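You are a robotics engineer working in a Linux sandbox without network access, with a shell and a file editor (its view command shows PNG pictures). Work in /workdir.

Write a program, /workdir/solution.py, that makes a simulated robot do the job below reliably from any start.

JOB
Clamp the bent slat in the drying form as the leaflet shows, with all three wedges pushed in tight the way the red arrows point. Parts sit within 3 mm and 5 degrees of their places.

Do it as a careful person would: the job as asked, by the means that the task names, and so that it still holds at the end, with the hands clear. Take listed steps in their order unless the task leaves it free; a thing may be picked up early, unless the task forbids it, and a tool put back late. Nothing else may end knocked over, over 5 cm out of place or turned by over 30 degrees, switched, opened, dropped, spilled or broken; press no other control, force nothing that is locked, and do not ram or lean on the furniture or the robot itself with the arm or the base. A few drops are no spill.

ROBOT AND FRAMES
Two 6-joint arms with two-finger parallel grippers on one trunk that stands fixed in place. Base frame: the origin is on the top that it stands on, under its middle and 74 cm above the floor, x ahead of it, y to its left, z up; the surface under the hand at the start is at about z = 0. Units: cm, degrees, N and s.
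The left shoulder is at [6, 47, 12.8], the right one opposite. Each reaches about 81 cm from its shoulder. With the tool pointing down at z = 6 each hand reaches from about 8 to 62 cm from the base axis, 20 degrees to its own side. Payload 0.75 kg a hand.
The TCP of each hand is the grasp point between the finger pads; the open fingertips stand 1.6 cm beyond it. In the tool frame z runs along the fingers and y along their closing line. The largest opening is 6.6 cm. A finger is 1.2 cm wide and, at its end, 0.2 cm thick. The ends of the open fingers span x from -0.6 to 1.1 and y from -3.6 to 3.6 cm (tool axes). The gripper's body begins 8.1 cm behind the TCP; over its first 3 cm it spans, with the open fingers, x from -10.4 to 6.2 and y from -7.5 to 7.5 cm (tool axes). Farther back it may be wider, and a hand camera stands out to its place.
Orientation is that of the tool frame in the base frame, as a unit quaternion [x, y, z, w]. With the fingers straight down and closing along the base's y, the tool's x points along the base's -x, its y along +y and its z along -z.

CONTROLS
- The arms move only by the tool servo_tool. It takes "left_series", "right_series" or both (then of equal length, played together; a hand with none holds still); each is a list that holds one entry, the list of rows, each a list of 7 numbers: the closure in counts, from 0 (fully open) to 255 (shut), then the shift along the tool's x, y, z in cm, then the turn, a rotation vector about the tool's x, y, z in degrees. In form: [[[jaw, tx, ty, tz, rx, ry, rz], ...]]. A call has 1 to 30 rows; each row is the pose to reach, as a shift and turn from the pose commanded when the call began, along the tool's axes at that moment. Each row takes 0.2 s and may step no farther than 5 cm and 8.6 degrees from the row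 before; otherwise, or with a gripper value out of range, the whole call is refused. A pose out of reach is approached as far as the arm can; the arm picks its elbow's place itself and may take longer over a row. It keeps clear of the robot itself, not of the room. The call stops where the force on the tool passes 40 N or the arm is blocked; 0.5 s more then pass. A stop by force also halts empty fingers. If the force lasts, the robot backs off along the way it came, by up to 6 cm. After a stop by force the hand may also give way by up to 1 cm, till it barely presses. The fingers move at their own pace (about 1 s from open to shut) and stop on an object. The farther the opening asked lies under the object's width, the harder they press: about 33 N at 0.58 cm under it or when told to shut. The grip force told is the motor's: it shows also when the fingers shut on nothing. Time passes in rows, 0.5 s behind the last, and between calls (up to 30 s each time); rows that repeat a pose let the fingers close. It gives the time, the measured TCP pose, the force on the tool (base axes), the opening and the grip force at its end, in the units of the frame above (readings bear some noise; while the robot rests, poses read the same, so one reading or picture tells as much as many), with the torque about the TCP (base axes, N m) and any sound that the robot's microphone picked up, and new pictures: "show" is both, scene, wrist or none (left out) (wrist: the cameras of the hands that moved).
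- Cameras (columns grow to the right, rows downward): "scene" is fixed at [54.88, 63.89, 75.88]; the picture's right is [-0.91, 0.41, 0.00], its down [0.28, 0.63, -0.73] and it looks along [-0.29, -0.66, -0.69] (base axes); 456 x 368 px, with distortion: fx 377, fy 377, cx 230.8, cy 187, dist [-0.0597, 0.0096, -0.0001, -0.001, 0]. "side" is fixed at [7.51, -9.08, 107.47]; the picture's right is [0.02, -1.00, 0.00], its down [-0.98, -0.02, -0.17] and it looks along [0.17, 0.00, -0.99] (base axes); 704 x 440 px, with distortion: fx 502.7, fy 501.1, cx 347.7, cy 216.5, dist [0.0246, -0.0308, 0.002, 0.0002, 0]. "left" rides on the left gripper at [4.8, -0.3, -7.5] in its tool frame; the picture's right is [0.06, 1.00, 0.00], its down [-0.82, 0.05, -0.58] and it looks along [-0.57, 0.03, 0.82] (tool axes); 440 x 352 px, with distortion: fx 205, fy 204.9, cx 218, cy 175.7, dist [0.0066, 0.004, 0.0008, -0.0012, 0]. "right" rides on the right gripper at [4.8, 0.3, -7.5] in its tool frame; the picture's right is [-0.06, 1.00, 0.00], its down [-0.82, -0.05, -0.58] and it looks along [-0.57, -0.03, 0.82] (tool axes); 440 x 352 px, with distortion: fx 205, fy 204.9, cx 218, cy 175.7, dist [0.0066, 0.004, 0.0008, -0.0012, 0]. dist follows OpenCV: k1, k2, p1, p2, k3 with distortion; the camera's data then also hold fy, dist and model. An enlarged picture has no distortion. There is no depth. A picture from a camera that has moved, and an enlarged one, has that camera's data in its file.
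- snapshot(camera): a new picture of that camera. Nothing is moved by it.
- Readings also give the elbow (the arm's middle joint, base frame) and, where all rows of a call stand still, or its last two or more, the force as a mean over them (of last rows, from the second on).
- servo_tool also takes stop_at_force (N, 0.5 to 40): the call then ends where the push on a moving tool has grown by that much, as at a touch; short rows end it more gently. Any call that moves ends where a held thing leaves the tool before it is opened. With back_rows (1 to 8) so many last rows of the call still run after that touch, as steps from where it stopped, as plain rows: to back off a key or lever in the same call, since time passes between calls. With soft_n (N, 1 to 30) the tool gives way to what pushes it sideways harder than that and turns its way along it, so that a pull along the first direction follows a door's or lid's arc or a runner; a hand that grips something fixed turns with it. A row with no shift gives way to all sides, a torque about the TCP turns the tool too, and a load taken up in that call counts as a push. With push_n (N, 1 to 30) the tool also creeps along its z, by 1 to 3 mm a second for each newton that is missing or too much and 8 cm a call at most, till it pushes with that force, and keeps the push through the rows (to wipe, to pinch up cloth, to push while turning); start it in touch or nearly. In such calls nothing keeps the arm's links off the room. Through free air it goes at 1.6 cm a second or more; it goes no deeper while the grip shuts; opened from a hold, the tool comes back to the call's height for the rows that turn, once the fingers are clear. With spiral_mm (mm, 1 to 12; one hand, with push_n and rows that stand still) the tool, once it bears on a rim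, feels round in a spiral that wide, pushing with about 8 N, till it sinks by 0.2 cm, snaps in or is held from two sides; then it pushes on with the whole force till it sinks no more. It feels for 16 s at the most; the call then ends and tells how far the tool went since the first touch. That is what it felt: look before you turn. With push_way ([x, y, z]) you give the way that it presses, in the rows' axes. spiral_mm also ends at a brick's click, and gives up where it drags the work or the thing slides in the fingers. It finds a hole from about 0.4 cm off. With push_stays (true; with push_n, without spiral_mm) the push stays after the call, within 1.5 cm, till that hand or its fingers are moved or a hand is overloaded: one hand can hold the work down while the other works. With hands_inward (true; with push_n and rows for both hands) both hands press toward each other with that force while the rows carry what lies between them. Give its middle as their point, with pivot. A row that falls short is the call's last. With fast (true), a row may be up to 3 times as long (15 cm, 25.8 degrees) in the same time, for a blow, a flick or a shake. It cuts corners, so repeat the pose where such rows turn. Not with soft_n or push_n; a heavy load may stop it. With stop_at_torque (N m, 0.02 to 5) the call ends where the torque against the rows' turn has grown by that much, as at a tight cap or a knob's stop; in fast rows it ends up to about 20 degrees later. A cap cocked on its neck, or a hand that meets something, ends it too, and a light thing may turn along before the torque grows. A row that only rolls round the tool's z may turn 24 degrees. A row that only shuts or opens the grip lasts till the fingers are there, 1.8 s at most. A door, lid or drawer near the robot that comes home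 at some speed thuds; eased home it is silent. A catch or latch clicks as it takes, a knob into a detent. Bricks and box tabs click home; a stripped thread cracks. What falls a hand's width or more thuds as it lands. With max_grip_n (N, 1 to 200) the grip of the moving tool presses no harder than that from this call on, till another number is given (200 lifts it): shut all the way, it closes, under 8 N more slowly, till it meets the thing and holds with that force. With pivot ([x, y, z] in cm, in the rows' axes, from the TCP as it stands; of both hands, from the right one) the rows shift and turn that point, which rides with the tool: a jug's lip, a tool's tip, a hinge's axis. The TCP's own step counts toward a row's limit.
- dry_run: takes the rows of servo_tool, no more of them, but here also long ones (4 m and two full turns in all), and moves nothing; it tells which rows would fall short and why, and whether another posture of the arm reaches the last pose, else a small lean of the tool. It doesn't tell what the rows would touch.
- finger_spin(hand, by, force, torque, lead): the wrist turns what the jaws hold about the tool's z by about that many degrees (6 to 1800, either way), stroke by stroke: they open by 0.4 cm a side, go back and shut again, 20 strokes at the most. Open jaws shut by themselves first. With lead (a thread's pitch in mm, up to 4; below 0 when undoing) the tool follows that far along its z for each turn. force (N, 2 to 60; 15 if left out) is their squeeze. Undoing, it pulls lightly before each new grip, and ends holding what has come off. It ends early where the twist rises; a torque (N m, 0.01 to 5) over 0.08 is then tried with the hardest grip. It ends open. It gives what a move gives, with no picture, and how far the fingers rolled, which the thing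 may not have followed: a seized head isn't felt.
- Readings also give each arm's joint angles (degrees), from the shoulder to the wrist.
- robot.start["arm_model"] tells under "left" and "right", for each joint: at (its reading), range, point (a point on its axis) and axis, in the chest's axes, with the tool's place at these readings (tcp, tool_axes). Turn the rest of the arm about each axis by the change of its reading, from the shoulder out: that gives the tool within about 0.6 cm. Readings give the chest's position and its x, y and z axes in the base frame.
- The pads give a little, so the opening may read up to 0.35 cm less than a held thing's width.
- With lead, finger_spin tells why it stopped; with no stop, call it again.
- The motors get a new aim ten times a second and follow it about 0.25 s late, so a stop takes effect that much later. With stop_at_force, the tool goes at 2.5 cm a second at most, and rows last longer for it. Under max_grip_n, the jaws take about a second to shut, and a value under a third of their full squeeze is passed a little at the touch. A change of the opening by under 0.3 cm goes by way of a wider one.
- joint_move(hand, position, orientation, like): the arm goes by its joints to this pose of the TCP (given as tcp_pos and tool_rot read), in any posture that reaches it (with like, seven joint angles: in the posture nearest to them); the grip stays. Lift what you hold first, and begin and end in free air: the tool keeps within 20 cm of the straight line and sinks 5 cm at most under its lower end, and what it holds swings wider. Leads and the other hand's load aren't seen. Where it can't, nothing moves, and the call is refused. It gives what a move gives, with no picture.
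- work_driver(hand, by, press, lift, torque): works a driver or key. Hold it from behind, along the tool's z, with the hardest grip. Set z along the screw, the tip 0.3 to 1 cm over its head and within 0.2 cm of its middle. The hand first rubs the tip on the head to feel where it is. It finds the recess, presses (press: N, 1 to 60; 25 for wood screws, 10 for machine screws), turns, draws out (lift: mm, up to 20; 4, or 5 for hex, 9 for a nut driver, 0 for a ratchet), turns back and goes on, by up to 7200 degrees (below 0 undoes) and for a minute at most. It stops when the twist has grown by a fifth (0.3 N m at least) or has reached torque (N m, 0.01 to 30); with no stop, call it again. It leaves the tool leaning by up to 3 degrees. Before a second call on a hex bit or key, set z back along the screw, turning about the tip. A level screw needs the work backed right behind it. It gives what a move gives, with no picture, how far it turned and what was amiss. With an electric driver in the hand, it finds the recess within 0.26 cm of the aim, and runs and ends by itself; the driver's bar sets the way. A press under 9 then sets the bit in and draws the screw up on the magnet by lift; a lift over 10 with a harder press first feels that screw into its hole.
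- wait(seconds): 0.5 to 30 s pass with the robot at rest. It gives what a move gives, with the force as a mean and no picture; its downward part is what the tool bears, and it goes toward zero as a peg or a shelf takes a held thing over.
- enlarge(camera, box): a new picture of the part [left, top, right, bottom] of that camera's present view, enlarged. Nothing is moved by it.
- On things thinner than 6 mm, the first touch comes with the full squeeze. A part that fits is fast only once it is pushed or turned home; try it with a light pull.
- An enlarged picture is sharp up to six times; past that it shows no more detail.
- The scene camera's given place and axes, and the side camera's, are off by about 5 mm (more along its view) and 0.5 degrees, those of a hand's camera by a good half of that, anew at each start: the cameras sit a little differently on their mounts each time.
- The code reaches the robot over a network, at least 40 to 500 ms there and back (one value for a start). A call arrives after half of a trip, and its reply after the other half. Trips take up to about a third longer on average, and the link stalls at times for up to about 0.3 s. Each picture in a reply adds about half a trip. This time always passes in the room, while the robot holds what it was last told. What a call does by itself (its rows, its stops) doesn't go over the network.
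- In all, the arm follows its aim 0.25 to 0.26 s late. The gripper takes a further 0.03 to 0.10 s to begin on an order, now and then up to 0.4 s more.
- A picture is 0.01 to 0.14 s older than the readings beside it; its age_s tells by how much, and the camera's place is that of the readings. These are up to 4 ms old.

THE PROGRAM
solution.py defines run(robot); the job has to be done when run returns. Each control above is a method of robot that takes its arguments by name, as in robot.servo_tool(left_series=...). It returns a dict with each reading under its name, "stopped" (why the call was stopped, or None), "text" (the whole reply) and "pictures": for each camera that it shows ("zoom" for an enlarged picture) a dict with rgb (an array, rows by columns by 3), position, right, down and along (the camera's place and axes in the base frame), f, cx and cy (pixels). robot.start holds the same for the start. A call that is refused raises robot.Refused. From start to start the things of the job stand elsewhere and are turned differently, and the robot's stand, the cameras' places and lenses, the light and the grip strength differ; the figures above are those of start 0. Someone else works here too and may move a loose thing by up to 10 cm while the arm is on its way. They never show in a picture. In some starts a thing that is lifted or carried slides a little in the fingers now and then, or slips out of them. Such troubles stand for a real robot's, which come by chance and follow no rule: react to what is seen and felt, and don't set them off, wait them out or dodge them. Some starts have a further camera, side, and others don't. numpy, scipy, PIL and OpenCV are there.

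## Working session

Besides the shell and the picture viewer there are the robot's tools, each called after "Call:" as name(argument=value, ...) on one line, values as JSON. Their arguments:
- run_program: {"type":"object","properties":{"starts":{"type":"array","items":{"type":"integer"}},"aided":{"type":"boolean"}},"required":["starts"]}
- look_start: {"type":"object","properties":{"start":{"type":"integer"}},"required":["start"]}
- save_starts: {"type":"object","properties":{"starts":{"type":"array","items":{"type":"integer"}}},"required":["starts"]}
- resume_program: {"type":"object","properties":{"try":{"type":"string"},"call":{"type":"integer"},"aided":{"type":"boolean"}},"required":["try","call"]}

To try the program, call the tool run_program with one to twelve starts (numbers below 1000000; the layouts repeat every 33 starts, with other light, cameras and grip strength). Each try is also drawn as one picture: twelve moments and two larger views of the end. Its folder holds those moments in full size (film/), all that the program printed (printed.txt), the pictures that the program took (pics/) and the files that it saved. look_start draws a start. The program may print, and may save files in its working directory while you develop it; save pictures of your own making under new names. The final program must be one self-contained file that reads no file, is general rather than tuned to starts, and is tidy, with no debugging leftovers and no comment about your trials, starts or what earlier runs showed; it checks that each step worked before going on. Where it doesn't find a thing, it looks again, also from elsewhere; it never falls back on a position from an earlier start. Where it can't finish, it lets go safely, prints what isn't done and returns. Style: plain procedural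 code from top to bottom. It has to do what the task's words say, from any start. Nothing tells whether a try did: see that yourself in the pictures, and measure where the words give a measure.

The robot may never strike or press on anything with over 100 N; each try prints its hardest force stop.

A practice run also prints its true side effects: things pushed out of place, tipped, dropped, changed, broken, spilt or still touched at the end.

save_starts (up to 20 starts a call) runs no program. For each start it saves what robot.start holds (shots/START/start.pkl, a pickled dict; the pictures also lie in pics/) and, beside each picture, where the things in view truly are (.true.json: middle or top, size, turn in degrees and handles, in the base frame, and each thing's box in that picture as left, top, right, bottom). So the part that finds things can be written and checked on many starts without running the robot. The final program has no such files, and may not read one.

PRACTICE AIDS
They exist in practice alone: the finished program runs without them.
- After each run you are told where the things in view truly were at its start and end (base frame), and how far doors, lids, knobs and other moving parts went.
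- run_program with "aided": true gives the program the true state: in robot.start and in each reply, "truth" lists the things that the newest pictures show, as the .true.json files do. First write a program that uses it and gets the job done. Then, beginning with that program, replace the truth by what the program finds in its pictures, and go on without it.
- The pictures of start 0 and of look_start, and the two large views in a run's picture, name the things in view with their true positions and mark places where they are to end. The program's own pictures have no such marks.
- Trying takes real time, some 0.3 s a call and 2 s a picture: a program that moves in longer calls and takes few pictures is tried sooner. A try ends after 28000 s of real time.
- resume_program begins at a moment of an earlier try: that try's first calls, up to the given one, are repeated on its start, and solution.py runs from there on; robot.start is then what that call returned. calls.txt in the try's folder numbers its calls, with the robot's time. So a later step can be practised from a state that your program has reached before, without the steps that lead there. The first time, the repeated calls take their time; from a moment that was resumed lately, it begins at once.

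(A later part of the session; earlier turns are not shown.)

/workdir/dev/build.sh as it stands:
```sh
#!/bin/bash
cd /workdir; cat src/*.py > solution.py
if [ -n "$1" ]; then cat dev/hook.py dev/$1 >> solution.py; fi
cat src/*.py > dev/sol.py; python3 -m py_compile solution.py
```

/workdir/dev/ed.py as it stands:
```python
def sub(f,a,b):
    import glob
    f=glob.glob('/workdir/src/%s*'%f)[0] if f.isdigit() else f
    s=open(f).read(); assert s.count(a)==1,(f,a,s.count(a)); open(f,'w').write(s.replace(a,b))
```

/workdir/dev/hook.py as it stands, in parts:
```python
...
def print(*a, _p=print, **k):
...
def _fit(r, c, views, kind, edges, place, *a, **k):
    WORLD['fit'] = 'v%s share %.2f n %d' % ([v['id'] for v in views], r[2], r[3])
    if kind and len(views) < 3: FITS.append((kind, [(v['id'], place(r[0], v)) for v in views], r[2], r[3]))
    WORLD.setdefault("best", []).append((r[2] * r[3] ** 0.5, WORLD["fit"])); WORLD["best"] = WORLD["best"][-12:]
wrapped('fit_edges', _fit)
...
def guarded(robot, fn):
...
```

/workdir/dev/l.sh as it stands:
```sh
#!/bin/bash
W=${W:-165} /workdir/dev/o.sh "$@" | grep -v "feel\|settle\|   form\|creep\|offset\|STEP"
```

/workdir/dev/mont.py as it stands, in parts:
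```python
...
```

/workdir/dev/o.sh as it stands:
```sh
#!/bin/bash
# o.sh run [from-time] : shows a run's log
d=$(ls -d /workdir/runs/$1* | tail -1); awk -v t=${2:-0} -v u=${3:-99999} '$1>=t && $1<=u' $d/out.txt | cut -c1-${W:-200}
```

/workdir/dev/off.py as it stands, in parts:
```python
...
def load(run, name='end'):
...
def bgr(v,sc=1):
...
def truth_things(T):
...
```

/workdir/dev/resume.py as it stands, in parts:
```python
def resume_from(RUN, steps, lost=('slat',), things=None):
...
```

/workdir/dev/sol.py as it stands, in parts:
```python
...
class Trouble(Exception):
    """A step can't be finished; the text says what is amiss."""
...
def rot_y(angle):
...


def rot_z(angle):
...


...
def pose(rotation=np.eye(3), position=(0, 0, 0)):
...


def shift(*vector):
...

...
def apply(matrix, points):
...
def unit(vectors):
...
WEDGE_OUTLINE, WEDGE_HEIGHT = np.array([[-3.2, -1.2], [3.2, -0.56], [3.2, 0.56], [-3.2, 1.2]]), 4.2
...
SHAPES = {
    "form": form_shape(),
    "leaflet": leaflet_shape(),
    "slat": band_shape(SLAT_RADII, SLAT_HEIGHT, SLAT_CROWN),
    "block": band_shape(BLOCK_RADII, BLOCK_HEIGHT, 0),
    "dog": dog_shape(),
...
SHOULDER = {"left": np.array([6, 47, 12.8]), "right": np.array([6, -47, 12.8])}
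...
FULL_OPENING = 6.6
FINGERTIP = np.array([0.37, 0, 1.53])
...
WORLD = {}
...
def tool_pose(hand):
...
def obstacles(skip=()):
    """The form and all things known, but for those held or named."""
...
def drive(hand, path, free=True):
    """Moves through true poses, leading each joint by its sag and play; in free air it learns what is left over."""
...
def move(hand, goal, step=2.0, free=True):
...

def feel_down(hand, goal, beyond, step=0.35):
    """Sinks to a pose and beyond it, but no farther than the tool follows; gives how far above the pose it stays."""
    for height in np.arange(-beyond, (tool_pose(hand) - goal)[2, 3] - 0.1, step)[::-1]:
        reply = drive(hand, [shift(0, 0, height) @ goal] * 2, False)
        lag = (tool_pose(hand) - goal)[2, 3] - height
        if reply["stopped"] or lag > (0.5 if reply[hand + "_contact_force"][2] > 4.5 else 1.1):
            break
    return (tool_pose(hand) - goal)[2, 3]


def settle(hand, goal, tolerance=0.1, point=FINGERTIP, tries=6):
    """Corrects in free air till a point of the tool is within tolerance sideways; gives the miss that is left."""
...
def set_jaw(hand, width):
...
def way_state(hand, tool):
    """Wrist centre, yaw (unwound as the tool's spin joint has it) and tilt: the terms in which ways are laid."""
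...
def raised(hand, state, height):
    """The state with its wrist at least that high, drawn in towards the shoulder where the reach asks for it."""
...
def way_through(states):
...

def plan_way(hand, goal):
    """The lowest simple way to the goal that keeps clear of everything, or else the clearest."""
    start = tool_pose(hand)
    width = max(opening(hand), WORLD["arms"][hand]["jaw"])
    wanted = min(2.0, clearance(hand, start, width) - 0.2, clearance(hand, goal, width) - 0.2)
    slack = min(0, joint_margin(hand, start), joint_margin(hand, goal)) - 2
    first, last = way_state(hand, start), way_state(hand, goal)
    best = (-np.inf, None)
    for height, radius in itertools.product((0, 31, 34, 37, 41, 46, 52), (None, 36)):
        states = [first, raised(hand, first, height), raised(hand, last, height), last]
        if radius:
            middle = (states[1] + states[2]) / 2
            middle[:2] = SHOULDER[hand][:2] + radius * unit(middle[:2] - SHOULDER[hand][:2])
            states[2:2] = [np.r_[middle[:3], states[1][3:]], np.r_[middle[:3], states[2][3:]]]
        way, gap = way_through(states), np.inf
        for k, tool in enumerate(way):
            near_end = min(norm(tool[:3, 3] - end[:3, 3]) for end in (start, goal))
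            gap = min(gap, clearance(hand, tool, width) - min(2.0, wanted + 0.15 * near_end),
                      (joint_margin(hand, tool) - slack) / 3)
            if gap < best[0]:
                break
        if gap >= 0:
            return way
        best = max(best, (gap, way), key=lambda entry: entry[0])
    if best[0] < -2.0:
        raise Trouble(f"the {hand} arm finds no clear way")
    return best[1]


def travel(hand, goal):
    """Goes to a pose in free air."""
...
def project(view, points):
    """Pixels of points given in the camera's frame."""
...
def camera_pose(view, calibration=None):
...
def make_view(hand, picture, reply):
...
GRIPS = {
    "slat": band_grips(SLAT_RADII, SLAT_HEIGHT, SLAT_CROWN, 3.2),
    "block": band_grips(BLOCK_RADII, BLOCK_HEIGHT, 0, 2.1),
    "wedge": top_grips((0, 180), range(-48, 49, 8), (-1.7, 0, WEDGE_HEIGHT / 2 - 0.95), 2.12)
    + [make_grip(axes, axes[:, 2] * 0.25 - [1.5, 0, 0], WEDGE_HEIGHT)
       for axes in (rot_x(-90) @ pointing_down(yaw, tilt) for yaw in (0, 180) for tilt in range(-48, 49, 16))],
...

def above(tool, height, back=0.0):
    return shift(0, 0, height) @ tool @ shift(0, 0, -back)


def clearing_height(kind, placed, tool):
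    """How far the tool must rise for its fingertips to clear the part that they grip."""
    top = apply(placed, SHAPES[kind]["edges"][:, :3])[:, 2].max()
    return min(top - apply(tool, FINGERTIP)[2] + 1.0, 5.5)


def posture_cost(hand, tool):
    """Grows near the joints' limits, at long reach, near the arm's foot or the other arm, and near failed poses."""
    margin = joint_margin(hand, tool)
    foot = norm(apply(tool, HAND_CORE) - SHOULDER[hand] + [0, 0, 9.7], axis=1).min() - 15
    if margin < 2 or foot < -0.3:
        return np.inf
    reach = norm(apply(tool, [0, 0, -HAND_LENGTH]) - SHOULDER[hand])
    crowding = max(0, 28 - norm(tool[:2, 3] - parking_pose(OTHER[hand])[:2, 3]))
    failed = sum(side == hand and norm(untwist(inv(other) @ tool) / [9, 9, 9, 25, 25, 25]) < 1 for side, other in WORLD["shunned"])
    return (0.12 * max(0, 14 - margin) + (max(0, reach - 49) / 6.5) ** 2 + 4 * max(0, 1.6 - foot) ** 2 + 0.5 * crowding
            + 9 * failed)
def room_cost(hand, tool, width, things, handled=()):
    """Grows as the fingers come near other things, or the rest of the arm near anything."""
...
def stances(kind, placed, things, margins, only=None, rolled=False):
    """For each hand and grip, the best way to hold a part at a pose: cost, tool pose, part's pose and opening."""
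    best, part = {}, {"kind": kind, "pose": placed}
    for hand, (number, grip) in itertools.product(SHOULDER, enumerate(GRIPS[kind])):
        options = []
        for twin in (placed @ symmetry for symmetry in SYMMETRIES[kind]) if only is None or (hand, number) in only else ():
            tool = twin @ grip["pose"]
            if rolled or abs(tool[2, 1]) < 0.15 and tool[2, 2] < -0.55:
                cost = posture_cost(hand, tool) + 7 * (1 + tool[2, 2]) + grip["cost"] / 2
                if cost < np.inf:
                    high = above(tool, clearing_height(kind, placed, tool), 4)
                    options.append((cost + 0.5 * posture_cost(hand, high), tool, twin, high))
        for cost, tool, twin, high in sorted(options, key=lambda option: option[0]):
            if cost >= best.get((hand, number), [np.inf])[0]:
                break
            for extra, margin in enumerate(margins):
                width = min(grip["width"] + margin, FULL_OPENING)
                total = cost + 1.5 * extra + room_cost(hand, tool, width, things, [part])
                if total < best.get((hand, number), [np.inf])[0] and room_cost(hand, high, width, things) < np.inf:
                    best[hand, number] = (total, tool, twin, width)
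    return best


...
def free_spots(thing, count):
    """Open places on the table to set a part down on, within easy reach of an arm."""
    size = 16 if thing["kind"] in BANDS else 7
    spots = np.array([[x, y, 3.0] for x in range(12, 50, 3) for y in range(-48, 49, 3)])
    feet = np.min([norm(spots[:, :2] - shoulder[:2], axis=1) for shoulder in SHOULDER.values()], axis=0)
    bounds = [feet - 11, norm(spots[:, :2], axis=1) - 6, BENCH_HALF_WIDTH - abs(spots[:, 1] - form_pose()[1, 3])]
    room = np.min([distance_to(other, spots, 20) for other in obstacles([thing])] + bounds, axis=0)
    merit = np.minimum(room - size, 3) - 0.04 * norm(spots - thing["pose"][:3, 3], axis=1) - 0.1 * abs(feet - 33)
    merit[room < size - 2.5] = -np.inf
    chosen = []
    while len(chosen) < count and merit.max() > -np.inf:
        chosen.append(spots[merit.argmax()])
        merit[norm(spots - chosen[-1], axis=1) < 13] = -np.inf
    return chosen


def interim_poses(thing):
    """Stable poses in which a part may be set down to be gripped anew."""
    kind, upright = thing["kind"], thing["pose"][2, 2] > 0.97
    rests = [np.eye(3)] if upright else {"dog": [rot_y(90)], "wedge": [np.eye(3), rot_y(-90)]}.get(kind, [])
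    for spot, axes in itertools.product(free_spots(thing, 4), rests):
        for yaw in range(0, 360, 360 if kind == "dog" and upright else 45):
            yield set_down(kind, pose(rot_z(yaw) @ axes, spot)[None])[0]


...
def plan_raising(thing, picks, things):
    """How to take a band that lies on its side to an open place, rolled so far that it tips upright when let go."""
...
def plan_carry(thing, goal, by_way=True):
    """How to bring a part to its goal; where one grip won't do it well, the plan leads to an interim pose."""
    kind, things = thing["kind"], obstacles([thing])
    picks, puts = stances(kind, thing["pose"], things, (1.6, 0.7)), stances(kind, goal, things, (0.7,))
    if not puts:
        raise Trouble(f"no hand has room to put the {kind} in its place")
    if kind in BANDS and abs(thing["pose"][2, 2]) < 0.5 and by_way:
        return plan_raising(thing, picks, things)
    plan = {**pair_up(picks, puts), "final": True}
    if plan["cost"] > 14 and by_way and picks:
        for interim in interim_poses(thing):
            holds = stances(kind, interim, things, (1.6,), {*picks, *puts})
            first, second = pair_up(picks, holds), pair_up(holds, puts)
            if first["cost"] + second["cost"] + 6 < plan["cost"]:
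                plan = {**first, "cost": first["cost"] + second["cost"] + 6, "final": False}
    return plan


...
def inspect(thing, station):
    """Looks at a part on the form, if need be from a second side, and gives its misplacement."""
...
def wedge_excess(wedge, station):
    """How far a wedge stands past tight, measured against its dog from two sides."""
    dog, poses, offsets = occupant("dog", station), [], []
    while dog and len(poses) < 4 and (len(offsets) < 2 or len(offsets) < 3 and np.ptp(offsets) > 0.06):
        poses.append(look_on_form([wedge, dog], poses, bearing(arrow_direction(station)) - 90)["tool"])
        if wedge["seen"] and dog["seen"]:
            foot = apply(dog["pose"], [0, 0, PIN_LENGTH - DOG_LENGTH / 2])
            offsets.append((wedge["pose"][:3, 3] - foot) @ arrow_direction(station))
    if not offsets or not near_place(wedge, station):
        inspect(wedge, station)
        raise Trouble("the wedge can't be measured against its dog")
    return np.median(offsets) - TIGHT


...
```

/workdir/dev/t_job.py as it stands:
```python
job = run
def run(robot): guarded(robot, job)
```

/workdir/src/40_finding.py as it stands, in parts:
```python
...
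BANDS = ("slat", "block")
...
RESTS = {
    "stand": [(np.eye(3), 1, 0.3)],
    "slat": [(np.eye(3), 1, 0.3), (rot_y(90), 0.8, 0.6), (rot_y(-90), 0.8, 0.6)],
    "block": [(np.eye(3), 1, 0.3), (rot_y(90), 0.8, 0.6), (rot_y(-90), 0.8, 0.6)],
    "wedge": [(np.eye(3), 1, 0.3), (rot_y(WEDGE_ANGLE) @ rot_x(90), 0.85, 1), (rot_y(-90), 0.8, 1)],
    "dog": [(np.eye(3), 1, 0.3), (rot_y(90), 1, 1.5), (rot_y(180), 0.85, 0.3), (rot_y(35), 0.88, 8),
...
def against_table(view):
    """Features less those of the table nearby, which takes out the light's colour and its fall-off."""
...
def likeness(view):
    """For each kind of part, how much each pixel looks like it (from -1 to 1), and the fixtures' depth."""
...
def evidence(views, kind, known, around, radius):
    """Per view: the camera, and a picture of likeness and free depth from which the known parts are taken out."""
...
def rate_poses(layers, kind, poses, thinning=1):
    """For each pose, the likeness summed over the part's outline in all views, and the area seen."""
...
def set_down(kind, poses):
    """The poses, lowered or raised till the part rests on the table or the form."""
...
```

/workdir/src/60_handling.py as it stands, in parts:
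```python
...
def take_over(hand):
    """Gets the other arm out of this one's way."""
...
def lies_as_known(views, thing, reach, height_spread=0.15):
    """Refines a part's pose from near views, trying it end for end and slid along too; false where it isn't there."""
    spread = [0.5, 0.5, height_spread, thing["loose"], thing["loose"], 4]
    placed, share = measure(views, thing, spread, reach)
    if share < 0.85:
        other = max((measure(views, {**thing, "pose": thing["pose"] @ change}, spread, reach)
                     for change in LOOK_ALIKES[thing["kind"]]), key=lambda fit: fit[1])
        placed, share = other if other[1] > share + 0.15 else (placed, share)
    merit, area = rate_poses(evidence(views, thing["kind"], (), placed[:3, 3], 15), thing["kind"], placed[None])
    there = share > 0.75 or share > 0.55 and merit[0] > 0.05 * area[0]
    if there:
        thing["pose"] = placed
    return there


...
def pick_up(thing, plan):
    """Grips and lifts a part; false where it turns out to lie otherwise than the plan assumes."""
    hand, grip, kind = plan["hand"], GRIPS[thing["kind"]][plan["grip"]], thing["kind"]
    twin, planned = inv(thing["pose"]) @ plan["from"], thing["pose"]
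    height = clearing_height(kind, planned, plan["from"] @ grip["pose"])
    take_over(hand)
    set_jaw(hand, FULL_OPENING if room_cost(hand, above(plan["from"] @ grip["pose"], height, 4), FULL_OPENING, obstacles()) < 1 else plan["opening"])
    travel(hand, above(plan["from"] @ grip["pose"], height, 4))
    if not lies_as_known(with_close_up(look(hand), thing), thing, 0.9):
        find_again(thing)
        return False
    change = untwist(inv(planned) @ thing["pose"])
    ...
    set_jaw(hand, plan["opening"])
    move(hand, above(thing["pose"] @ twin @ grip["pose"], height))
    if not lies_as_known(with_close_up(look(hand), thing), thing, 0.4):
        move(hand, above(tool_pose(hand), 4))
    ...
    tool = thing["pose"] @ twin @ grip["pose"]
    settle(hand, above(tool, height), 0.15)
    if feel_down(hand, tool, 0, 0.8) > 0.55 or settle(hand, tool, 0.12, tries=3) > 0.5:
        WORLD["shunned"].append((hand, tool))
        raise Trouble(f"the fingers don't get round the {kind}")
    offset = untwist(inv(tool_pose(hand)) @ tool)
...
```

```bash
cd /workdir && cat > /tmp/e.py <<'EOF'
import sys; sys.path.insert(0,'/workdir/dev')
from ed import sub
# --- rolled grips
sub('20','''def feel_down(hand, goal, beyond, step=0.35):
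    """Sinks to a pose and beyond it, but no farther than the tool follows; gives how far above the pose it stays."""
    for height in np.arange(-beyond, (tool_pose(hand) - goal)[2, 3] - 0.1, step)[::-1]:
        reply = drive(hand, [shift(0, 0, height) @ goal] * 2, False)
        lag = (tool_pose(hand) - goal)[2, 3] - height
        if reply["stopped"] or lag > (0.5 if reply[hand + "_contact_force"][2] > 4.5 else 1.1):
            break
    return (tool_pose(hand) - goal)[2, 3]
''','''def feel_down(hand, goal, beyond, step=0.35, up=np.array([0, 0, 1.0])):
    """Sinks to a pose and beyond it, but no farther than the tool follows; gives how far above the pose it stays."""
    def left():
        return (tool_pose(hand) - goal)[:3, 3] @ up

    for height in np.arange(-beyond, left() - 0.1, step)[::-1]:
        reply = drive(hand, [shift(height * up) @ goal] * 2, False)
        if reply["stopped"] or left() - height > (0.5 if reply[hand + "_contact_force"][2] > 4.5 else 1.1):
            break
    return left()
''')
sub('50','''def above(tool, height, back=0.0):
    return shift(0, 0, height) @ tool @ shift(0, 0, -back)


def clearing_height(kind, placed, tool):
    """How far the tool must rise for its fingertips to clear the part that they grip."""
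    top = apply(placed, SHAPES[kind]["edges"][:, :3])[:, 2].max()
    return min(top - apply(tool, FINGERTIP)[2] + 1.0, 5.5)
''','''def above(tool, height, back=0.0):
    return shift(0, 0, height) @ tool @ shift(0, 0, -back)


def way_out(tool):
    """The most upward direction in which the fingers slide off a part; straight up unless the hand is rolled a little."""
    across = tool[:3, 1] * (0.15 < abs(tool[2, 1]) < 0.76)
    return unit([0, 0, 1] - across[2] * across)


def clearing_height(kind, placed, tool):
    """How far the tool must rise for its fingertips to clear the part that they grip."""
    top = (apply(placed, SHAPES[kind]["edges"][:, :3]) @ way_out(tool)).max()
    return min(top - apply(tool, FINGERTIP) @ way_out(tool) + 1.0, 5.5)


def clear_of(kind, placed, tool, back=0.0):
    """The tool drawn up off a part, and then back along its fingers."""
    return shift(clearing_height(kind, placed, tool) * way_out(tool)) @ tool @ shift(0, 0, -back)
''')
sub('50','''            if rolled or abs(tool[2, 1]) < 0.15 and tool[2, 2] < -0.55:''','''            if rolled or abs(tool[2, 1]) < (0.15 if kind == "dog" else 0.74) and tool[2, 2] < -0.55:''')
sub('50','''                    high = above(tool, clearing_height(kind, placed, tool), 4)''','''                    high = clear_of(kind, placed, tool, 4)''')
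sub('50','''{"dog": [rot_y(90)], "wedge": [np.eye(3), rot_y(-90)]}.get(kind, [])''','''{"dog": [rot_y(90)], "wedge": [np.eye(3), rot_y(-90)]}.get(kind, [np.eye(3)])''')
sub('50','''    if kind in BANDS and abs(thing["pose"][2, 2]) < 0.5 and by_way:
        return plan_raising(thing, picks, things)
''','''    if kind in BANDS and abs(thing["pose"][2, 2]) < 0.7 and by_way:
        return plan_raising(thing, picks, things)
    if kind == "wedge" and abs(thing["pose"][2, 1]) > 0.74:
        # A wedge on its side is first stood on its thick end, for which any later grip across its thickness will do.
        puts = {(hand, number): (12, None, goal) for hand in SHOULDER for number, grip in enumerate(GRIPS[kind])
                if grip["width"] < WEDGE_HEIGHT}
''')
sub('50','''norm(spots[:, :2], axis=1) - 6,''','''norm(spots[:, :2], axis=1) - 10,''')
sub('60','''    height = clearing_height(kind, planned, plan["from"] @ grip["pose"])
    take_over(hand)
    set_jaw(hand, FULL_OPENING if room_cost(hand, above(plan["from"] @ grip["pose"], height, 4), FULL_OPENING, obstacles()) < 1 else plan["opening"])
    travel(hand, above(plan["from"] @ grip["pose"], height, 4))
''','''    high = clear_of(kind, planned, plan["from"] @ grip["pose"], 4)
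    take_over(hand)
    set_jaw(hand, FULL_OPENING if room_cost(hand, high, FULL_OPENING, obstacles()) < 1 else plan["opening"])
    travel(hand, high)
''')
sub('60','''    move(hand, above(thing["pose"] @ twin @ grip["pose"], height))
''','''    move(hand, clear_of(kind, thing["pose"], thing["pose"] @ twin @ grip["pose"]))
''')
sub('60','''    settle(hand, above(tool, height), 0.15)
    if feel_down(hand, tool, 0, 0.8) > 0.55 or settle(hand, tool, 0.12, tries=3) > 0.5:
        WORLD["shunned"].append((hand, tool))
''','''    settle(hand, clear_of(kind, thing["pose"], tool), 0.15)
    if feel_down(hand, tool, 0, 0.8, way_out(tool)) > 0.55 or settle(hand, tool, 0.12, tries=3) > 0.5:
        WORLD["shunned"].append((hand, tool))
        thing["lost"] = True
''')
sub('60','''    merit, area = rate_poses(evidence(views, thing["kind"], (), placed[:3, 3], 15), thing["kind"], placed[None])
    there = share > 0.75 or share > 0.55 and merit[0] > 0.05 * area[0]
''','''    merit, area = rate_poses(evidence(views, thing["kind"], (), placed[:3, 3], 15), thing["kind"], placed[None])
    there = share > 0.75 or share > (0.55 if thing["kind"] in BANDS else 0.7) and merit[0] > 0.05 * area[0]
''')
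# --- ways
sub('20','''def plan_way(hand, goal):
    """The lowest simple way to the goal that keeps clear of everything, or else the clearest."""
    start = tool_pose(hand)
''','''def simple_ways(hand, first, last):
    """Ways of growing height that turn the tool all along or halfway, then such as turn it over either end."""
    for at_ends, height in itertools.product((False, True), (0, 31, 34, 37, 41, 46, 52)):
        rise, fall = raised(hand, first, height), raised(hand, last, height)
        middle = (rise + fall)[:3] / 2
        middle[:2] = SHOULDER[hand][:2] + 36 * unit(middle[:2] - SHOULDER[hand][:2])
        for spot in (fall[:3], rise[:3]) if at_ends else (None, middle):
            turn = [] if spot is None else [np.r_[spot, first[3:]], np.r_[spot, last[3:]]]
            yield way_through([first, rise, *turn, fall, last])


def plan_way(hand, goal):
    """The first simple way to the goal that keeps clear of everything, or else the clearest."""
    start = tool_pose(hand)
''')
sub('20','''    first, last = way_state(hand, start), way_state(hand, goal)
    best = (-np.inf, None)
    for height, radius in itertools.product((0, 31, 34, 37, 41, 46, 52), (None, 36)):
        states = [first, raised(hand, first, height), raised(hand, last, height), last]
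        if radius:
            middle = (states[1] + states[2]) / 2
            middle[:2] = SHOULDER[hand][:2] + radius * unit(middle[:2] - SHOULDER[hand][:2])
            states[2:2] = [np.r_[middle[:3], states[1][3:]], np.r_[middle[:3], states[2][3:]]]
        way, gap = way_through(states), np.inf
''','''    best = (-np.inf, None)
    for way in simple_ways(hand, way_state(hand, start), way_state(hand, goal)):
        gap = np.inf
''')
sub('90','''        inspect(wedge, station)
        raise Trouble("the wedge can't be measured against its dog")''','''        wedge["lost"] = True
        raise Trouble("the wedge can't be measured against its dog")''')
sub('/workdir/dev/hook.py','WORLD["best"][-12:]','WORLD["best"][-20:]')
EOF
python3 /tmp/e.py; dev/build.sh t_job.py; sed -n '/^def let_go/,/^def put_down/p' src/60_handling.py; tail -5 runs/029_start3/calls.txt; W=150 dev/l.sh 029_start3 840 1010 | head -40
```

```text
def let_go(hand, placed):
    """Opens the fingers a little and draws them up and off; gives the part, now taken to be at that pose.

    From a leaning band they draw back first, since it rests on the lower finger.
    """
    thing, tool = WORLD["held"].pop(hand), tool_pose(hand)
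    thing["pose"], thing["loose"] = placed, 1.0
    set_jaw(hand, thing["width"] + 0.7)
    if abs(tool[2, 1]) > 0.6:
        thing["pose"] = stood_up(thing["kind"], placed)
        move(hand, above(tool, 0.3, 6), 0.5, False)
        tool = tool_pose(hand)
    height = clearing_height(thing["kind"], placed, tool)
    drive(hand, straight(tool, above(tool, height), 1.2) + straight(above(tool, height), above(tool, height, 4), 2))
    return thing


def put_down(hand, placed):
1223 2657.1 s snapshot
1224 2659.1 s servo_tool
1225 2664.2 s servo_tool
1226 2664.5 s snapshot
1227 2669.9 s servo_tool
 853.9   search wedge [111, 112] ['[ 22.48 -20.45   1.34] yaw -22.3 tilt 89.2 t0.55'] cpu 1.2
 859.2    lies slat True v[113] share 0.86 n 111  change [ 0.01 -0.    0.03  0.03 -0.21 -0.01]
 859.2  ERROR slat None [-0.1  -0.09  0.13 -0.07 -0.1   0.04]
 867.8    lies block True v[114] share 0.96 n 127  change [ 0.   -0.11  0.01  0.12 -0.09  0.23]
 867.8  ERROR block None [-0.1  -0.48  0.02  0.18 -0.87  0.89]
 872.8    lies dog True v[116] share 0.96 n 74  change [-0.    0.11 -0.04  0.38  0.41 -0.02]
 872.8  ERROR dog 0 [-0.    0.11 -0.04  0.38  0.41 -0.  ]
 878.3    lies dog True v[118] share 0.99 n 74  change [ 0.09  0.17 -0.15 -0.72  0.78 -0.1 ]
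 878.3  ERROR dog 1 [ 0.09  0.17 -0.15 -0.72  0.78 -0.  ]
 883.9    lies dog True v[120] share 0.99 n 78  change [ 0.01  0.06 -0.14 -0.32  0.36 -0.32]
 883.9  ERROR dog 2 [ 0.01  0.06 -0.14 -0.32  0.36 -0.  ]
 895.3    lies wedge True v[122] share 0.98 n 86  change [ 0.02 -0.02 -0.01  0.53  0.18 -0.45]
 895.3    lies dog True v[122] share 0.99 n 79  change [ 0.02 -0.09 -0.   -0.15  0.17 -0.51]
 901.1    lies wedge True v[124] share 0.99 n 85  change [-0.01 -0.   -0.01 -0.06  0.21  0.21]
 901.1    lies dog True v[124] share 1.00 n 77  change [ 0.02  0.   -0.01 -0.04 -0.45 -0.39]
 901.1  EXCESS 0 -0.021
 901.1   plan wedge [ 20.5  -10.5    1.14] cost inf None None True cpu 0.9
 901.1   plan wedge [ 22.48 -20.45   1.34] cost inf None None True cpu 1.0
 901.1   plan wedge [ 20.5  -10.5    1.14] cost inf None None True cpu 4.0
 901.1   plan wedge [ 22.48 -20.45   1.34] cost inf None None True cpu 4.9
 901.1  push wedge right [ 17.71 -13.34   2.43] yaw -122.6 tilt 28.9 length 2.00
 901.1  SHOVE wedge [0.64 0.77 0.  ] 2 cpu 0.9
 924.8    lies wedge True v[125] share 0.65 n 65 ['0.57', '0.40', '0.63'] change [ 0.23 -0.13 -0.13  0.21  4.64 -0.69]
 924.8  still there True
 950.7  PUSHED wedge from 0.00 to 2.00 went 1.997
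 964.0   search wedge [126, 127] ['[21.75 -8.87  1.25] yaw 51.7 tilt 90.0 t0.49'] cpu 1.3
 964.0   plan wedge [21.75 -8.87  1.25] cost inf None None True cpu 1.1
 964.0   plan wedge [ 22.48 -20.45   1.34] cost inf None None True cpu 1.1
 964.0   plan wedge [21.75 -8.87  1.25] cost inf None None True cpu 4.7
 964.0   plan wedge [ 22.48 -20.45   1.34] cost inf None None True cpu 4.9
 964.0  push wedge right [ 23.89 -10.95   2.53] yaw -128.3 tilt 40.8 length 2.00
 964.0  SHOVE wedge [-0.78  0.62  0.  ] 2 cpu 1.4
 988.0    lies wedge True v[128] share 0.47 n 49 ['0.37', '0.36', '0.67'] change [-0.95 -0.07  0.13 -1.15 -4.8  -0.67]
 988.0  still there False
1002.2   search wedge [129, 130] ['[21.64 -8.97  1.29] yaw -128.8 tilt 90.0 t0.52'] cpu 1.4
1002.2   plan wedge [21.64 -8.97  1.29] cost inf None None True cpu 1.2
1002.2   plan wedge [ 22.48 -20.45   1.34] cost inf None None True cpu 1.0
1002.2   plan wedge [21.64 -8.97  1.29] cost inf None None True cpu 5.0
1002.2   plan wedge [ 22.48 -20.45   1.34] cost inf None None True cpu 5.3
1002.2  push wedge right [ 23.76 -11.08   2.57] yaw -128.8 tilt 40.8 length 2.00
```

```bash
cd /workdir && awk '$2>899 && $2<903' runs/029_start3/calls.txt; awk '$2>1000 && $2<1020' runs/029_start9/calls.txt | head -3; W=150 dev/l.sh 029_start9 900 1010 | grep -v "in hand" | head -20;  W=150 dev/l.sh 029_start0 200 330 | grep -v "in hand" | head -14; W=150 dev/l.sh 029_start1 100 260 | grep -v "in hand" | head -14
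cat > dev/t_res.py <<'EOF'
exec(open('/workdir/dev/resume.py').read())
resume_from('029_start3', 8, ('wedge',))
job = run
def run(robot): guarded(robot, job)
EOF
dev/build.sh t_res.py
```

```text
487 901.1 s servo_tool
488 901.5 s snapshot
489 902.1 s enlarge
653 1002.1 s servo_tool
654 1004.0 s servo_tool
655 1008.0 s servo_tool
 900.7   search wedge [125, 126, 127, 128] [] cpu 6.2
 915.0    lies slat True v[152] share 0.93 n 114  change [-0.   -0.04  0.02  0.28 -0.04  0.36]
 915.0  ERROR slat None [-0.03 -0.13  0.05  0.01  0.24  0.18]
 917.8    lies block True v[153] share 0.83 n 118 ['0.85', '0.82'] change [ 0.01  0.05 -0.04 -0.24  0.06 -0.16]
 917.8  ERROR block None [-0.11  0.23 -0.06 -0.17 -0.72 -0.39]
 921.9    lies dog True v[155] share 0.99 n 76  change [-0.    0.17 -0.06  0.43  0.08  0.31]
 921.9  ERROR dog 0 [-0.    0.17 -0.06  0.43  0.08  0.  ]
 925.8    lies dog True v[157] share 0.99 n 76  change [ 0.05  0.15 -0.08  0.21  0.16  0.43]
 925.8  ERROR dog 1 [ 0.05  0.15 -0.08  0.21  0.16  0.  ]
 929.8    lies dog True v[159] share 0.97 n 77  change [ 0.01  0.09 -0.14 -0.29  0.24  0.17]
 929.8  ERROR dog 2 [ 0.01  0.09 -0.14 -0.29  0.24  0.  ]
 938.0    lies wedge True v[161] share 1.00 n 88  change [-0.    0.02  0.01  0.34 -0.01 -0.3 ]
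 938.0    lies dog True v[161] share 1.00 n 80  change [ 0.04 -0.12 -0.   -0.27  0.32 -0.08]
 942.3    lies wedge True v[163] share 1.00 n 85  change [-0.   -0.   -0.   -0.37  0.11  0.2 ]
 942.3    lies dog True v[163] share 0.97 n 75  change [ 0.02  0.01  0.02 -0.19  0.05  0.17]
 942.3  EXCESS 0 -0.028
 942.3   plan wedge [ 59.45 -34.71   1.83] cost 5.0 right 6 True cpu 0.9
 942.3  PICK wedge right [ 58.39 -33.9    4.51] yaw 142.2 tilt 0.3 -> [30.6  -4.04  7.35] yaw -94.8 tilt 0.0
 952.7    lies wedge True v[165] share 0.96 n 86  change [ 0.04  0.01 -0.07 -0.05  0.12 -1.26]
 955.8    lies wedge True v[167] share 0.96 n 86  change [ 0.02 -0.02 -0.08 -0.06  0.1  -0.05]
 205.1   search slat [27, 28] ['[32.47 -1.91  5.06] yaw 1.1 tilt 0.1 t0.73'] cpu 1.2
 212.3    lies slat True v[29] share 0.95 n 188  change [-0.02 -0.01  0.08  0.    0.31 -0.11]
 212.3  ERROR slat None [-2.42 -0.02  0.09  0.04  0.42  1.63]
 212.3  push slat right [31.09 -1.93  5.34] yaw 179.3 tilt 25.0 length 2.42
 216.8    lies slat True v[30] share 0.98 n 195  change [-0.06  0.01  0.06  0.08 -0.02 -0.02]
 216.8  still there True
 244.9  PUSHED slat from 0.00 to 2.72 went 2.275
 249.1    lies slat True v[31] share 0.98 n 195  change [-0.01  0.15  0.03  0.08  0.33 -0.21]
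 249.1  ERROR slat None [-0.01  0.15  0.03  0.08  0.33 -0.21]
 249.1   plan block [42.16 27.07  1.21] cost 0.7 left 7 True cpu 1.1
 249.1  PICK block left [41.48 26.82  2.01] yaw 20.2 tilt 13.5 -> [30.18 -1.15  4.9 ] yaw -90.7 tilt 14.0
 263.5    lies block True v[32] share 0.94 n 93  change [-0.06 -0.2  -0.01 -0.    0.02  0.32]
 267.5    lies block True v[33] share 0.95 n 97  change [-0.02  0.06 -0.04  0.04  0.03 -0.06]
 277.4  pick block True opening 1.9
 118.5    lies slat True v[21] share 0.91 n 95  change [ 0.04  0.24 -0.   -0.05 -0.02 -0.76]
 122.5    lies slat True v[22] share 0.99 n 83  change [ 0.03 -0.24  0.   -0.09  0.05  0.57]
 134.2  pick slat True opening 1.13
 138.6 DROP slat at [28.13  5.91  7.78] yaw -0.1 tilt 0.4
 144.0 PRINT trouble: the slat can't be made out in the hand
 150.6 DROP slat at [29.03  9.23  9.26] yaw -53.1 tilt 0.0
 155.3  let go left [ 0.  0. -0.  0.  0. -0.] F [5.0, -3.0, -0.6]
 173.6   search slat [25, 26] ['[27.57 11.22  0.45] yaw 138.1 tilt 89.3 t0.48'] cpu 0.9
 173.6   plan slat [27.57 11.22  0.45] cost inf None None True cpu 1.1
 173.6   plan slat [27.57 11.22  0.45] cost 7.1 left 27 False cpu 4.0
 173.6  PICK slat left [27.89 11.4   1.58] yaw -153.5 tilt 0.8 -> [12.17 19.04  2.82] yaw -30.0 tilt 61.0
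 185.9    lies slat True v[27] share 0.76 n 65 ['0.41', '0.84', '0.67'] change [ 0.39 -0.67  0.13 -0.46  0.15 -0.39]
 189.6    lies slat True v[28] share 0.93 n 78  change [ 0.21 -0.57 -0.04  0.45  0.37  0.33]
 199.0 PRINT trouble: the fingers don't get round the slat
```

Call:
resume_program(try="029_start3", call=489, aided=true)

```text
start 3: the program ran to its end; ended at 2861 s after 970 calls; force stops 0; side effects: none; picture: runs/030_start3/film.png
truly, at the start (base frame, cm): bent slat middle [31.7, 23.7, 2.6], turned 173.0 degrees; curved clamping block middle [47.4, 42.5, 1.5], turned 28.0 degrees; bench dog middle [20.5, -20.8, 1.2], turned 106.0 degrees; wedge middle [22.0, -39.7, 2.1], turned -154.0 degrees; bench dog middle [8.1, -20.7, 3.8], turned -50.0 degrees; wedge middle [10.0, -6.6, 2.1], turned -133.0 degrees; bench dog middle [20.7, 6.5, 3.8], turned -157.0 degrees; wedge middle [31.2, -36.2, 2.1], turned -86.0 degrees; dog stand middle [35.0, -25.0, 1.3], turned -90.0 degrees; leaflet middle [56.3, -10.1, 13.3], turned -94.0 degrees
truly, at the end (base frame, cm): bent slat middle [36.5, -1.4, 5.4], turned -90.0 degrees; curved clamping block middle [35.0, -1.6, 4.3], turned -90.0 degrees; bench dog middle [31.0, -12.4, 4.6], turned -138.0 degrees; wedge middle [8.4, 5.7, 0.9], turned 33.0 degrees; bench dog middle [29.3, -1.3, 4.6], turned 17.0 degrees; wedge middle [31.4, -1.3, 4.9], turned -96.0 degrees; bench dog middle [31.1, 9.9, 4.6], turned -35.0 degrees; wedge middle [33.1, 9.2, 4.9], turned -113.0 degrees; dog stand middle [35.0, -25.0, 1.3], turned -90.0 degrees; wide splat middle [31.2, 64.7, 1.0], turned -1.0 degrees; narrow slat middle [22.5, 64.7, 1.0], turned 2.0 degrees; narrow slat middle [39.7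, 64.7, 1.0], turned -3.0 degrees; round peg middle [47.0, 64.0, 2.3], turned -90.0 degrees; peg stand middle [47.0, 66.5, 0.9], turned -90.0 degrees; round peg middle [47.0, 69.0, 2.3], turned -90.0 degrees
trouble: no wedge is found
trouble: no wedge is found
trouble: no wedge is found
trouble: no wedge is found
not done: wedge 3
```

```bash
cd /workdir && W=150 dev/l.sh 030_start3 | grep -v "lies .* True\|ERROR" | head -70
```

```text
 912.7   search wedge [2, 3] ['[32.62  9.04  4.58] yaw 67.0 tilt 0.0 t0.37'] cpu 5.3
 937.6   search wedge [4, 5] ['[16.82 -6.46  0.73] yaw -131.5 tilt 89.6 t0.79'] cpu 0.5
 956.4   search wedge [6, 7] ['[ 19.23 -13.35   1.92] yaw 85.9 tilt 0.1 t0.61'] cpu 3.3
1002.5  EXCESS 0 -0.049
1002.5   plan wedge [16.82 -6.46  0.73] cost inf None None True cpu 0.9
1002.5   plan wedge [ 19.23 -13.35   1.92] cost 2.2 right 6 True cpu 0.7
1002.5  PICK wedge right [ 19.14 -14.68   4.59] yaw -94.1 tilt 0.1 -> [30.62 -4.39  7.38] yaw -95.8 tilt 0.0
1030.0  pick wedge True opening 2.1
1032.2    in hand v[25] share 1.00 n 76 change [-0.06  0.08  0.02 -0.    0.13  1.09] opening 2.1
1052.8  let go right [ 0.12  0.04 -0.08 -0.06  0.07 -0.03] F [-2.1, -3.6, 2.3]
1068.3  EXCESS 1 -1.663
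1068.3  push wedge right [30.17 -7.5   5.6 ] yaw 94.1 tilt 21.8 length 1.66
1095.3  PUSHED wedge from 0.00 to 1.36 went 1.367
1107.5  EXCESS 1 -0.182
1134.0  PUSHED wedge from 1.37 to 1.55 went 1.573
1146.4  EXCESS 1 0.010
1146.4   plan wedge [16.82 -6.46  0.73] cost inf None None True cpu 0.7
1146.4   plan wedge [16.82 -6.46  0.73] cost inf None None True cpu 8.9
1146.4  push wedge right [19.11 -8.92  1.92] yaw 142.8 tilt 21.8 length 2.00
1146.4  SHOVE wedge [-0.75  0.66  0.  ] 2 cpu 1.0
1163.7  still there True
1185.5  PUSHED wedge from 0.00 to 2.00 went 2.005
1197.6   search wedge [39, 40] [] cpu 0.4
1205.2   search wedge [39, 40, 41] ['[16.07 -5.84  1.75] yaw -130.7 tilt 0.1 t0.19'] cpu 9.1
1260.8   search wedge [42, 43, 44, 45] ['[15.34 -4.85  0.87] yaw -137.9 tilt 87.6 t0.49'] cpu 1.9
1260.8   plan wedge [15.34 -4.85  0.87] cost inf None None True cpu 0.6
1260.8   plan wedge [15.34 -4.85  0.87] cost inf None None True cpu 7.5
1260.8  push wedge right [17.6  -7.32  2.1 ] yaw 132.4 tilt 16.0 length 2.00
1260.8  SHOVE wedge [-0.67  0.74  0.  ] 2 cpu 0.8
1281.2  still there True
1307.5  PUSHED wedge from 0.00 to 2.00 went 2.047
1319.1   search wedge [54, 55] [] cpu 0.7
1327.1   search wedge [54, 55, 56] [] cpu 0.4
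1373.7   search wedge [57, 58, 59, 60] ['[13.92 -3.15  0.89] yaw -140.6 tilt 87.8 t0.52'] cpu 1.8
1373.7   plan wedge [13.92 -3.15  0.89] cost inf None None True cpu 0.6
1373.7   plan wedge [13.92 -3.15  0.89] cost inf None None True cpu 7.9
1373.7  push wedge right [16.06 -5.73  2.12] yaw 129.6 tilt 16.0 length 2.00
1373.7  SHOVE wedge [-0.64  0.77  0.  ] 2 cpu 0.8
1394.7  still there True
1416.4  PUSHED wedge from 0.00 to 2.00 went 1.995
1429.7   search wedge [69, 70] [] cpu 0.7
1437.6   search wedge [69, 70, 71] [] cpu 0.6
1485.2   search wedge [72, 73, 74, 75] ['[12.61 -1.4   0.84] yaw -142.0 tilt 87.9 t0.36'] cpu 3.0
1485.2   plan wedge [12.61 -1.4   0.84] cost inf None None True cpu 0.6
1485.2   plan wedge [12.61 -1.4   0.84] cost inf None None True cpu 8.6
1485.2  push wedge right [14.68 -4.04  2.07] yaw 128.2 tilt 16.0 length 2.00
1485.2  SHOVE wedge [-0.62  0.79  0.  ] 2 cpu 1.0
1508.7  still there True
1534.4  PUSHED wedge from 0.00 to 2.00 went 2.010
1548.1   search wedge [84, 85] [] cpu 0.5
1558.5   search wedge [84, 85, 86] [] cpu 0.7
1605.9   search wedge [87, 88, 89, 90] ['[11.37  0.35  0.89] yaw -145.3 tilt 88.4 t0.46'] cpu 3.7
1605.9   plan wedge [11.37  0.35  0.89] cost inf None None True cpu 0.7
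1605.9   plan wedge [11.37  0.35  0.89] cost inf None None True cpu 11.6
1605.9  push wedge left [13.54 -2.22  2.08] yaw 120.6 tilt 21.8 length 2.00
1605.9  SHOVE wedge [-0.57  0.82  0.  ] 2 cpu 0.8
1628.2  still there True
1655.3  PUSHED wedge from 0.00 to 2.00 went 1.993
1672.4   search wedge [99, 100] [] cpu 0.4
1688.8   search wedge [99, 100, 101] ['[10.14  2.06  0.68] yaw -145.6 tilt 89.3 t0.39'] cpu 14.9
1688.8   plan wedge [10.14  2.06  0.68] cost inf None None True cpu 0.9
1688.8   plan wedge [10.14  2.06  0.68] cost inf None None True cpu 11.2
1688.8  push wedge right [12.13 -0.18  1.95] yaw -145.5 tilt 29.0 length 2.00
1688.8  SHOVE wedge [-0.57  0.82  0.  ] 2 cpu 1.0
1733.4  still there True
1755.7  PUSHED wedge from 0.00 to 2.00 went 1.996
1771.9   search wedge [103, 104] [] cpu 0.7
1785.3   search wedge [103, 104, 105] [] cpu 0.7
1836.9   search wedge [106, 107, 108, 109] [] cpu 1.8
1875.6   search wedge [106, 107, 108, 109] [] cpu 1.4
```

View /workdir/runs/030_start3/film.png

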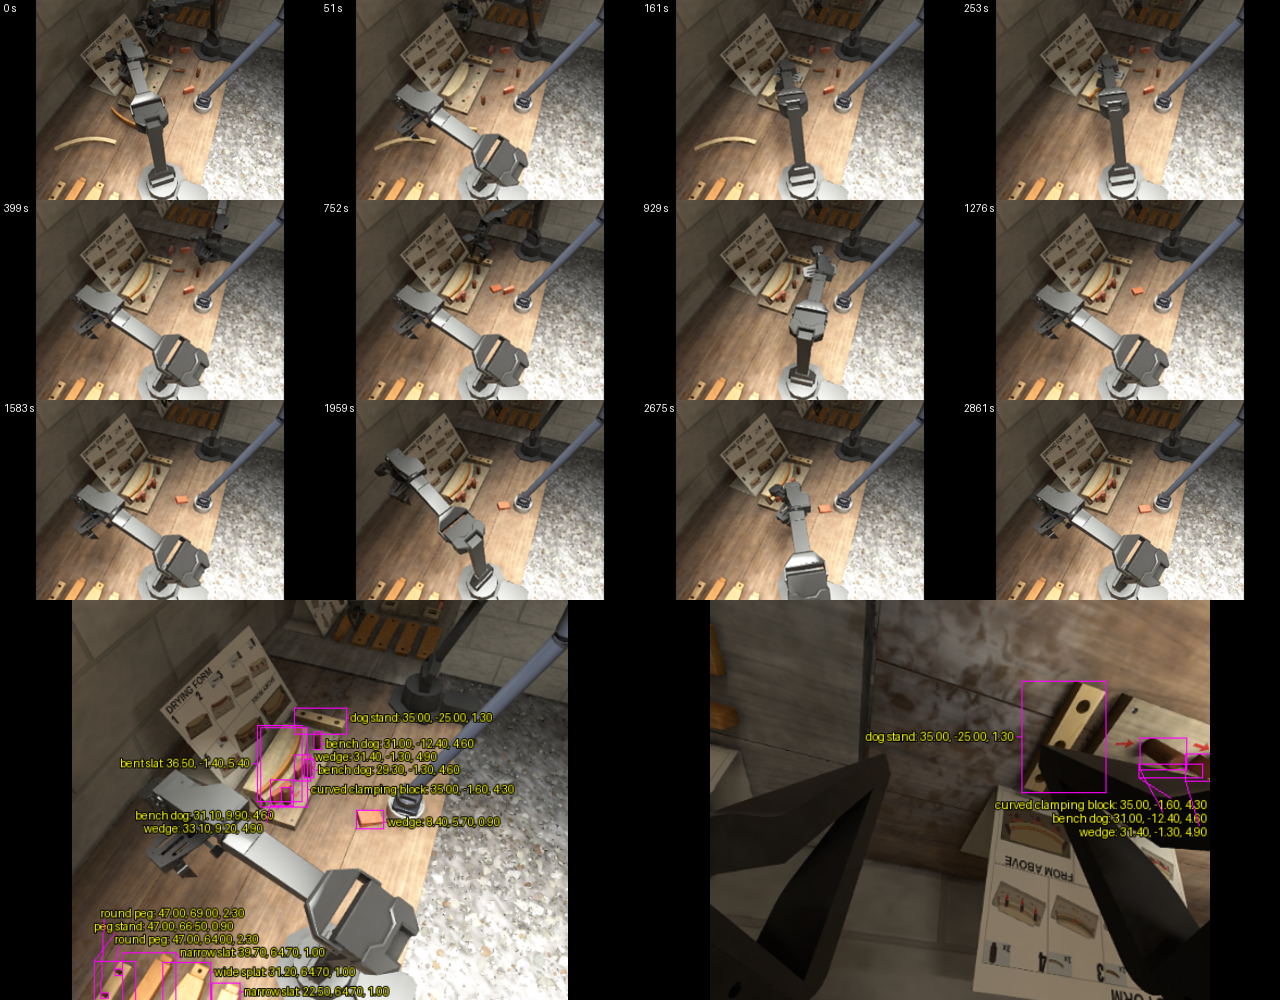

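```bash
cd /workdir && cat > dev/tmp2.py <<'EOF'
import sys,time; sys.path.insert(0,'/workdir/dev')
from off import *
d=pickle.load(open('/workdir/runs/030_start3/end.pkl','rb')); WORLD.clear(); WORLD.update(d['W']); WORLD['held']={}
th={'kind':'wedge','pose':set_down('wedge',pose(rot_z(-131.5)@RESTS['wedge'][1][0],(16.8,-6.5,1))[None])[0]}
things=obstacles([th]); print(th['pose'])
picks=stances('wedge',th['pose'],things,(1.6,.7)); print({k:round(v[0],1) for k,v in picks.items()})
print(free_spots(th,4))
for it in list(interim_poses(th))[8:16]:
    h=stances('wedge',it,things,(1.6,)); print(it[:3,3],{k:round(v[0],1) for k,v in h.items()})
    if it is None: break
vs=[make_view(*d['views'][k]) for k in (39,40,54,55)]
ims=[]
for v,k in zip(vs,(39,40,54,55)):
    L=likeness(v)['wedge']; ims.append(np.vstack([bgr(v) if False else cv2.cvtColor(d['views'][k][1]['rgb'],cv2.COLOR_RGB2BGR),cv2.cvtColor(np.uint8((L+1)*127),cv2.COLOR_GRAY2BGR)]))
    T=truth_things(d['views'][k][2]['truth']); w=min((t for t in T if t['kind']=='wedge'),key=lambda t:t['pose'][0,3])
    px=project(v,apply(inv(camera_pose(v)),w['pose'][:3,3]+[-.4,0,.8])).astype(int); a=against_table(v)[px[1]-2:px[1]+3,px[0]-2:px[0]+3].mean((0,1)); print(k,px,a[0],a[1]+a[2],a[1]-a[2])
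cv2.imwrite('v/a.png',cv2.resize(np.hstack(ims),None,fx=.7,fy=.7,interpolation=cv2.INTER_AREA))
EOF
python3 dev/tmp2.py
```

```text
[[-0.66 -0.07 -0.75 16.8 ]
 [-0.75 -0.07  0.66 -6.5 ]
 [-0.1   1.    0.    0.72]
 [ 0.    0.    0.    1.  ]]
{('left', 27): np.float64(0.8), ('left', 28): np.float64(0.7), ('left', 29): np.float64(2.1), ('left', 36): np.float64(1.8), ('left', 37): np.float64(0.6), ('left', 38): np.float64(2.2), ('right', 27): np.float64(3.2), ('right', 28): np.float64(1.4), ('right', 29): np.float64(0.1), ('right', 30): np.float64(0.7), ('right', 31): np.float64(3.8), ('right', 34): np.float64(3.4), ('right', 35): np.float64(0.6), ('right', 36): np.float64(0.0), ('right', 37): np.float64(0.2), ('right', 38): np.float64(3.0)}
[array([ 15., -15.,   3.]), array([15., 15.,  3.]), array([33., 27.,  3.]), array([ 39., -39.,   3.])]
[ 15.   -15.     3.05] {('right', 11): np.float64(2.6), ('right', 12): np.float64(1.8), ('right', 13): np.float64(2.7), ('right', 33): np.float64(3.1)}
[ 15.   -15.     3.05] {('left', 11): np.float64(5.2), ('left', 12): np.float64(3.7), ('right', 11): np.float64(3.1), ('right', 12): np.float64(2.1), ('right', 13): np.float64(2.9), ('right', 32): np.float64(1.8)}
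[ 15.   -15.     3.05] {('right', 13): np.float64(3.3), ('right', 32): np.float64(1.8), ('right', 33): np.float64(2.6)}
[ 15.   -15.     3.05] {('left', 32): np.float64(3.4), ('right', 11): np.float64(3.4), ('right', 12): np.float64(1.8), ('right', 32): np.float64(2.3), ('right', 33): np.float64(3.1)}
[ 15.   -15.     3.05] {('right', 11): np.float64(2.6), ('right', 12): np.float64(1.8), ('right', 13): np.float64(2.7), ('right', 33): np.float64(3.1)}
[ 15.   -15.     3.05] {('left', 11): np.float64(5.2), ('left', 12): np.float64(3.7), ('right', 11): np.float64(3.1), ('right', 12): np.float64(2.1), ('right', 13): np.float64(2.9), ('right', 32): np.float64(1.8)}
[ 15.   -15.     3.05] {('right', 13): np.float64(3.3), ('right', 32): np.float64(1.8), ('right', 33): np.float64(2.6)}
[ 15.   -15.     3.05] {('left', 32): np.float64(3.4), ('right', 11): np.float64(3.4), ('right', 12): np.float64(1.8), ('right', 32): np.float64(2.3), ('right', 33): np.float64(3.1)}
39 [222 112] 0.082072295 0.1882832 -0.0067609623
40 [219 113] 0.31744546 -0.08615546 0.012614723
54 [221 109] 0.066055566 0.18451208 -0.018385433
55 [220 112] 0.29531813 -0.059453 0.023313124
```

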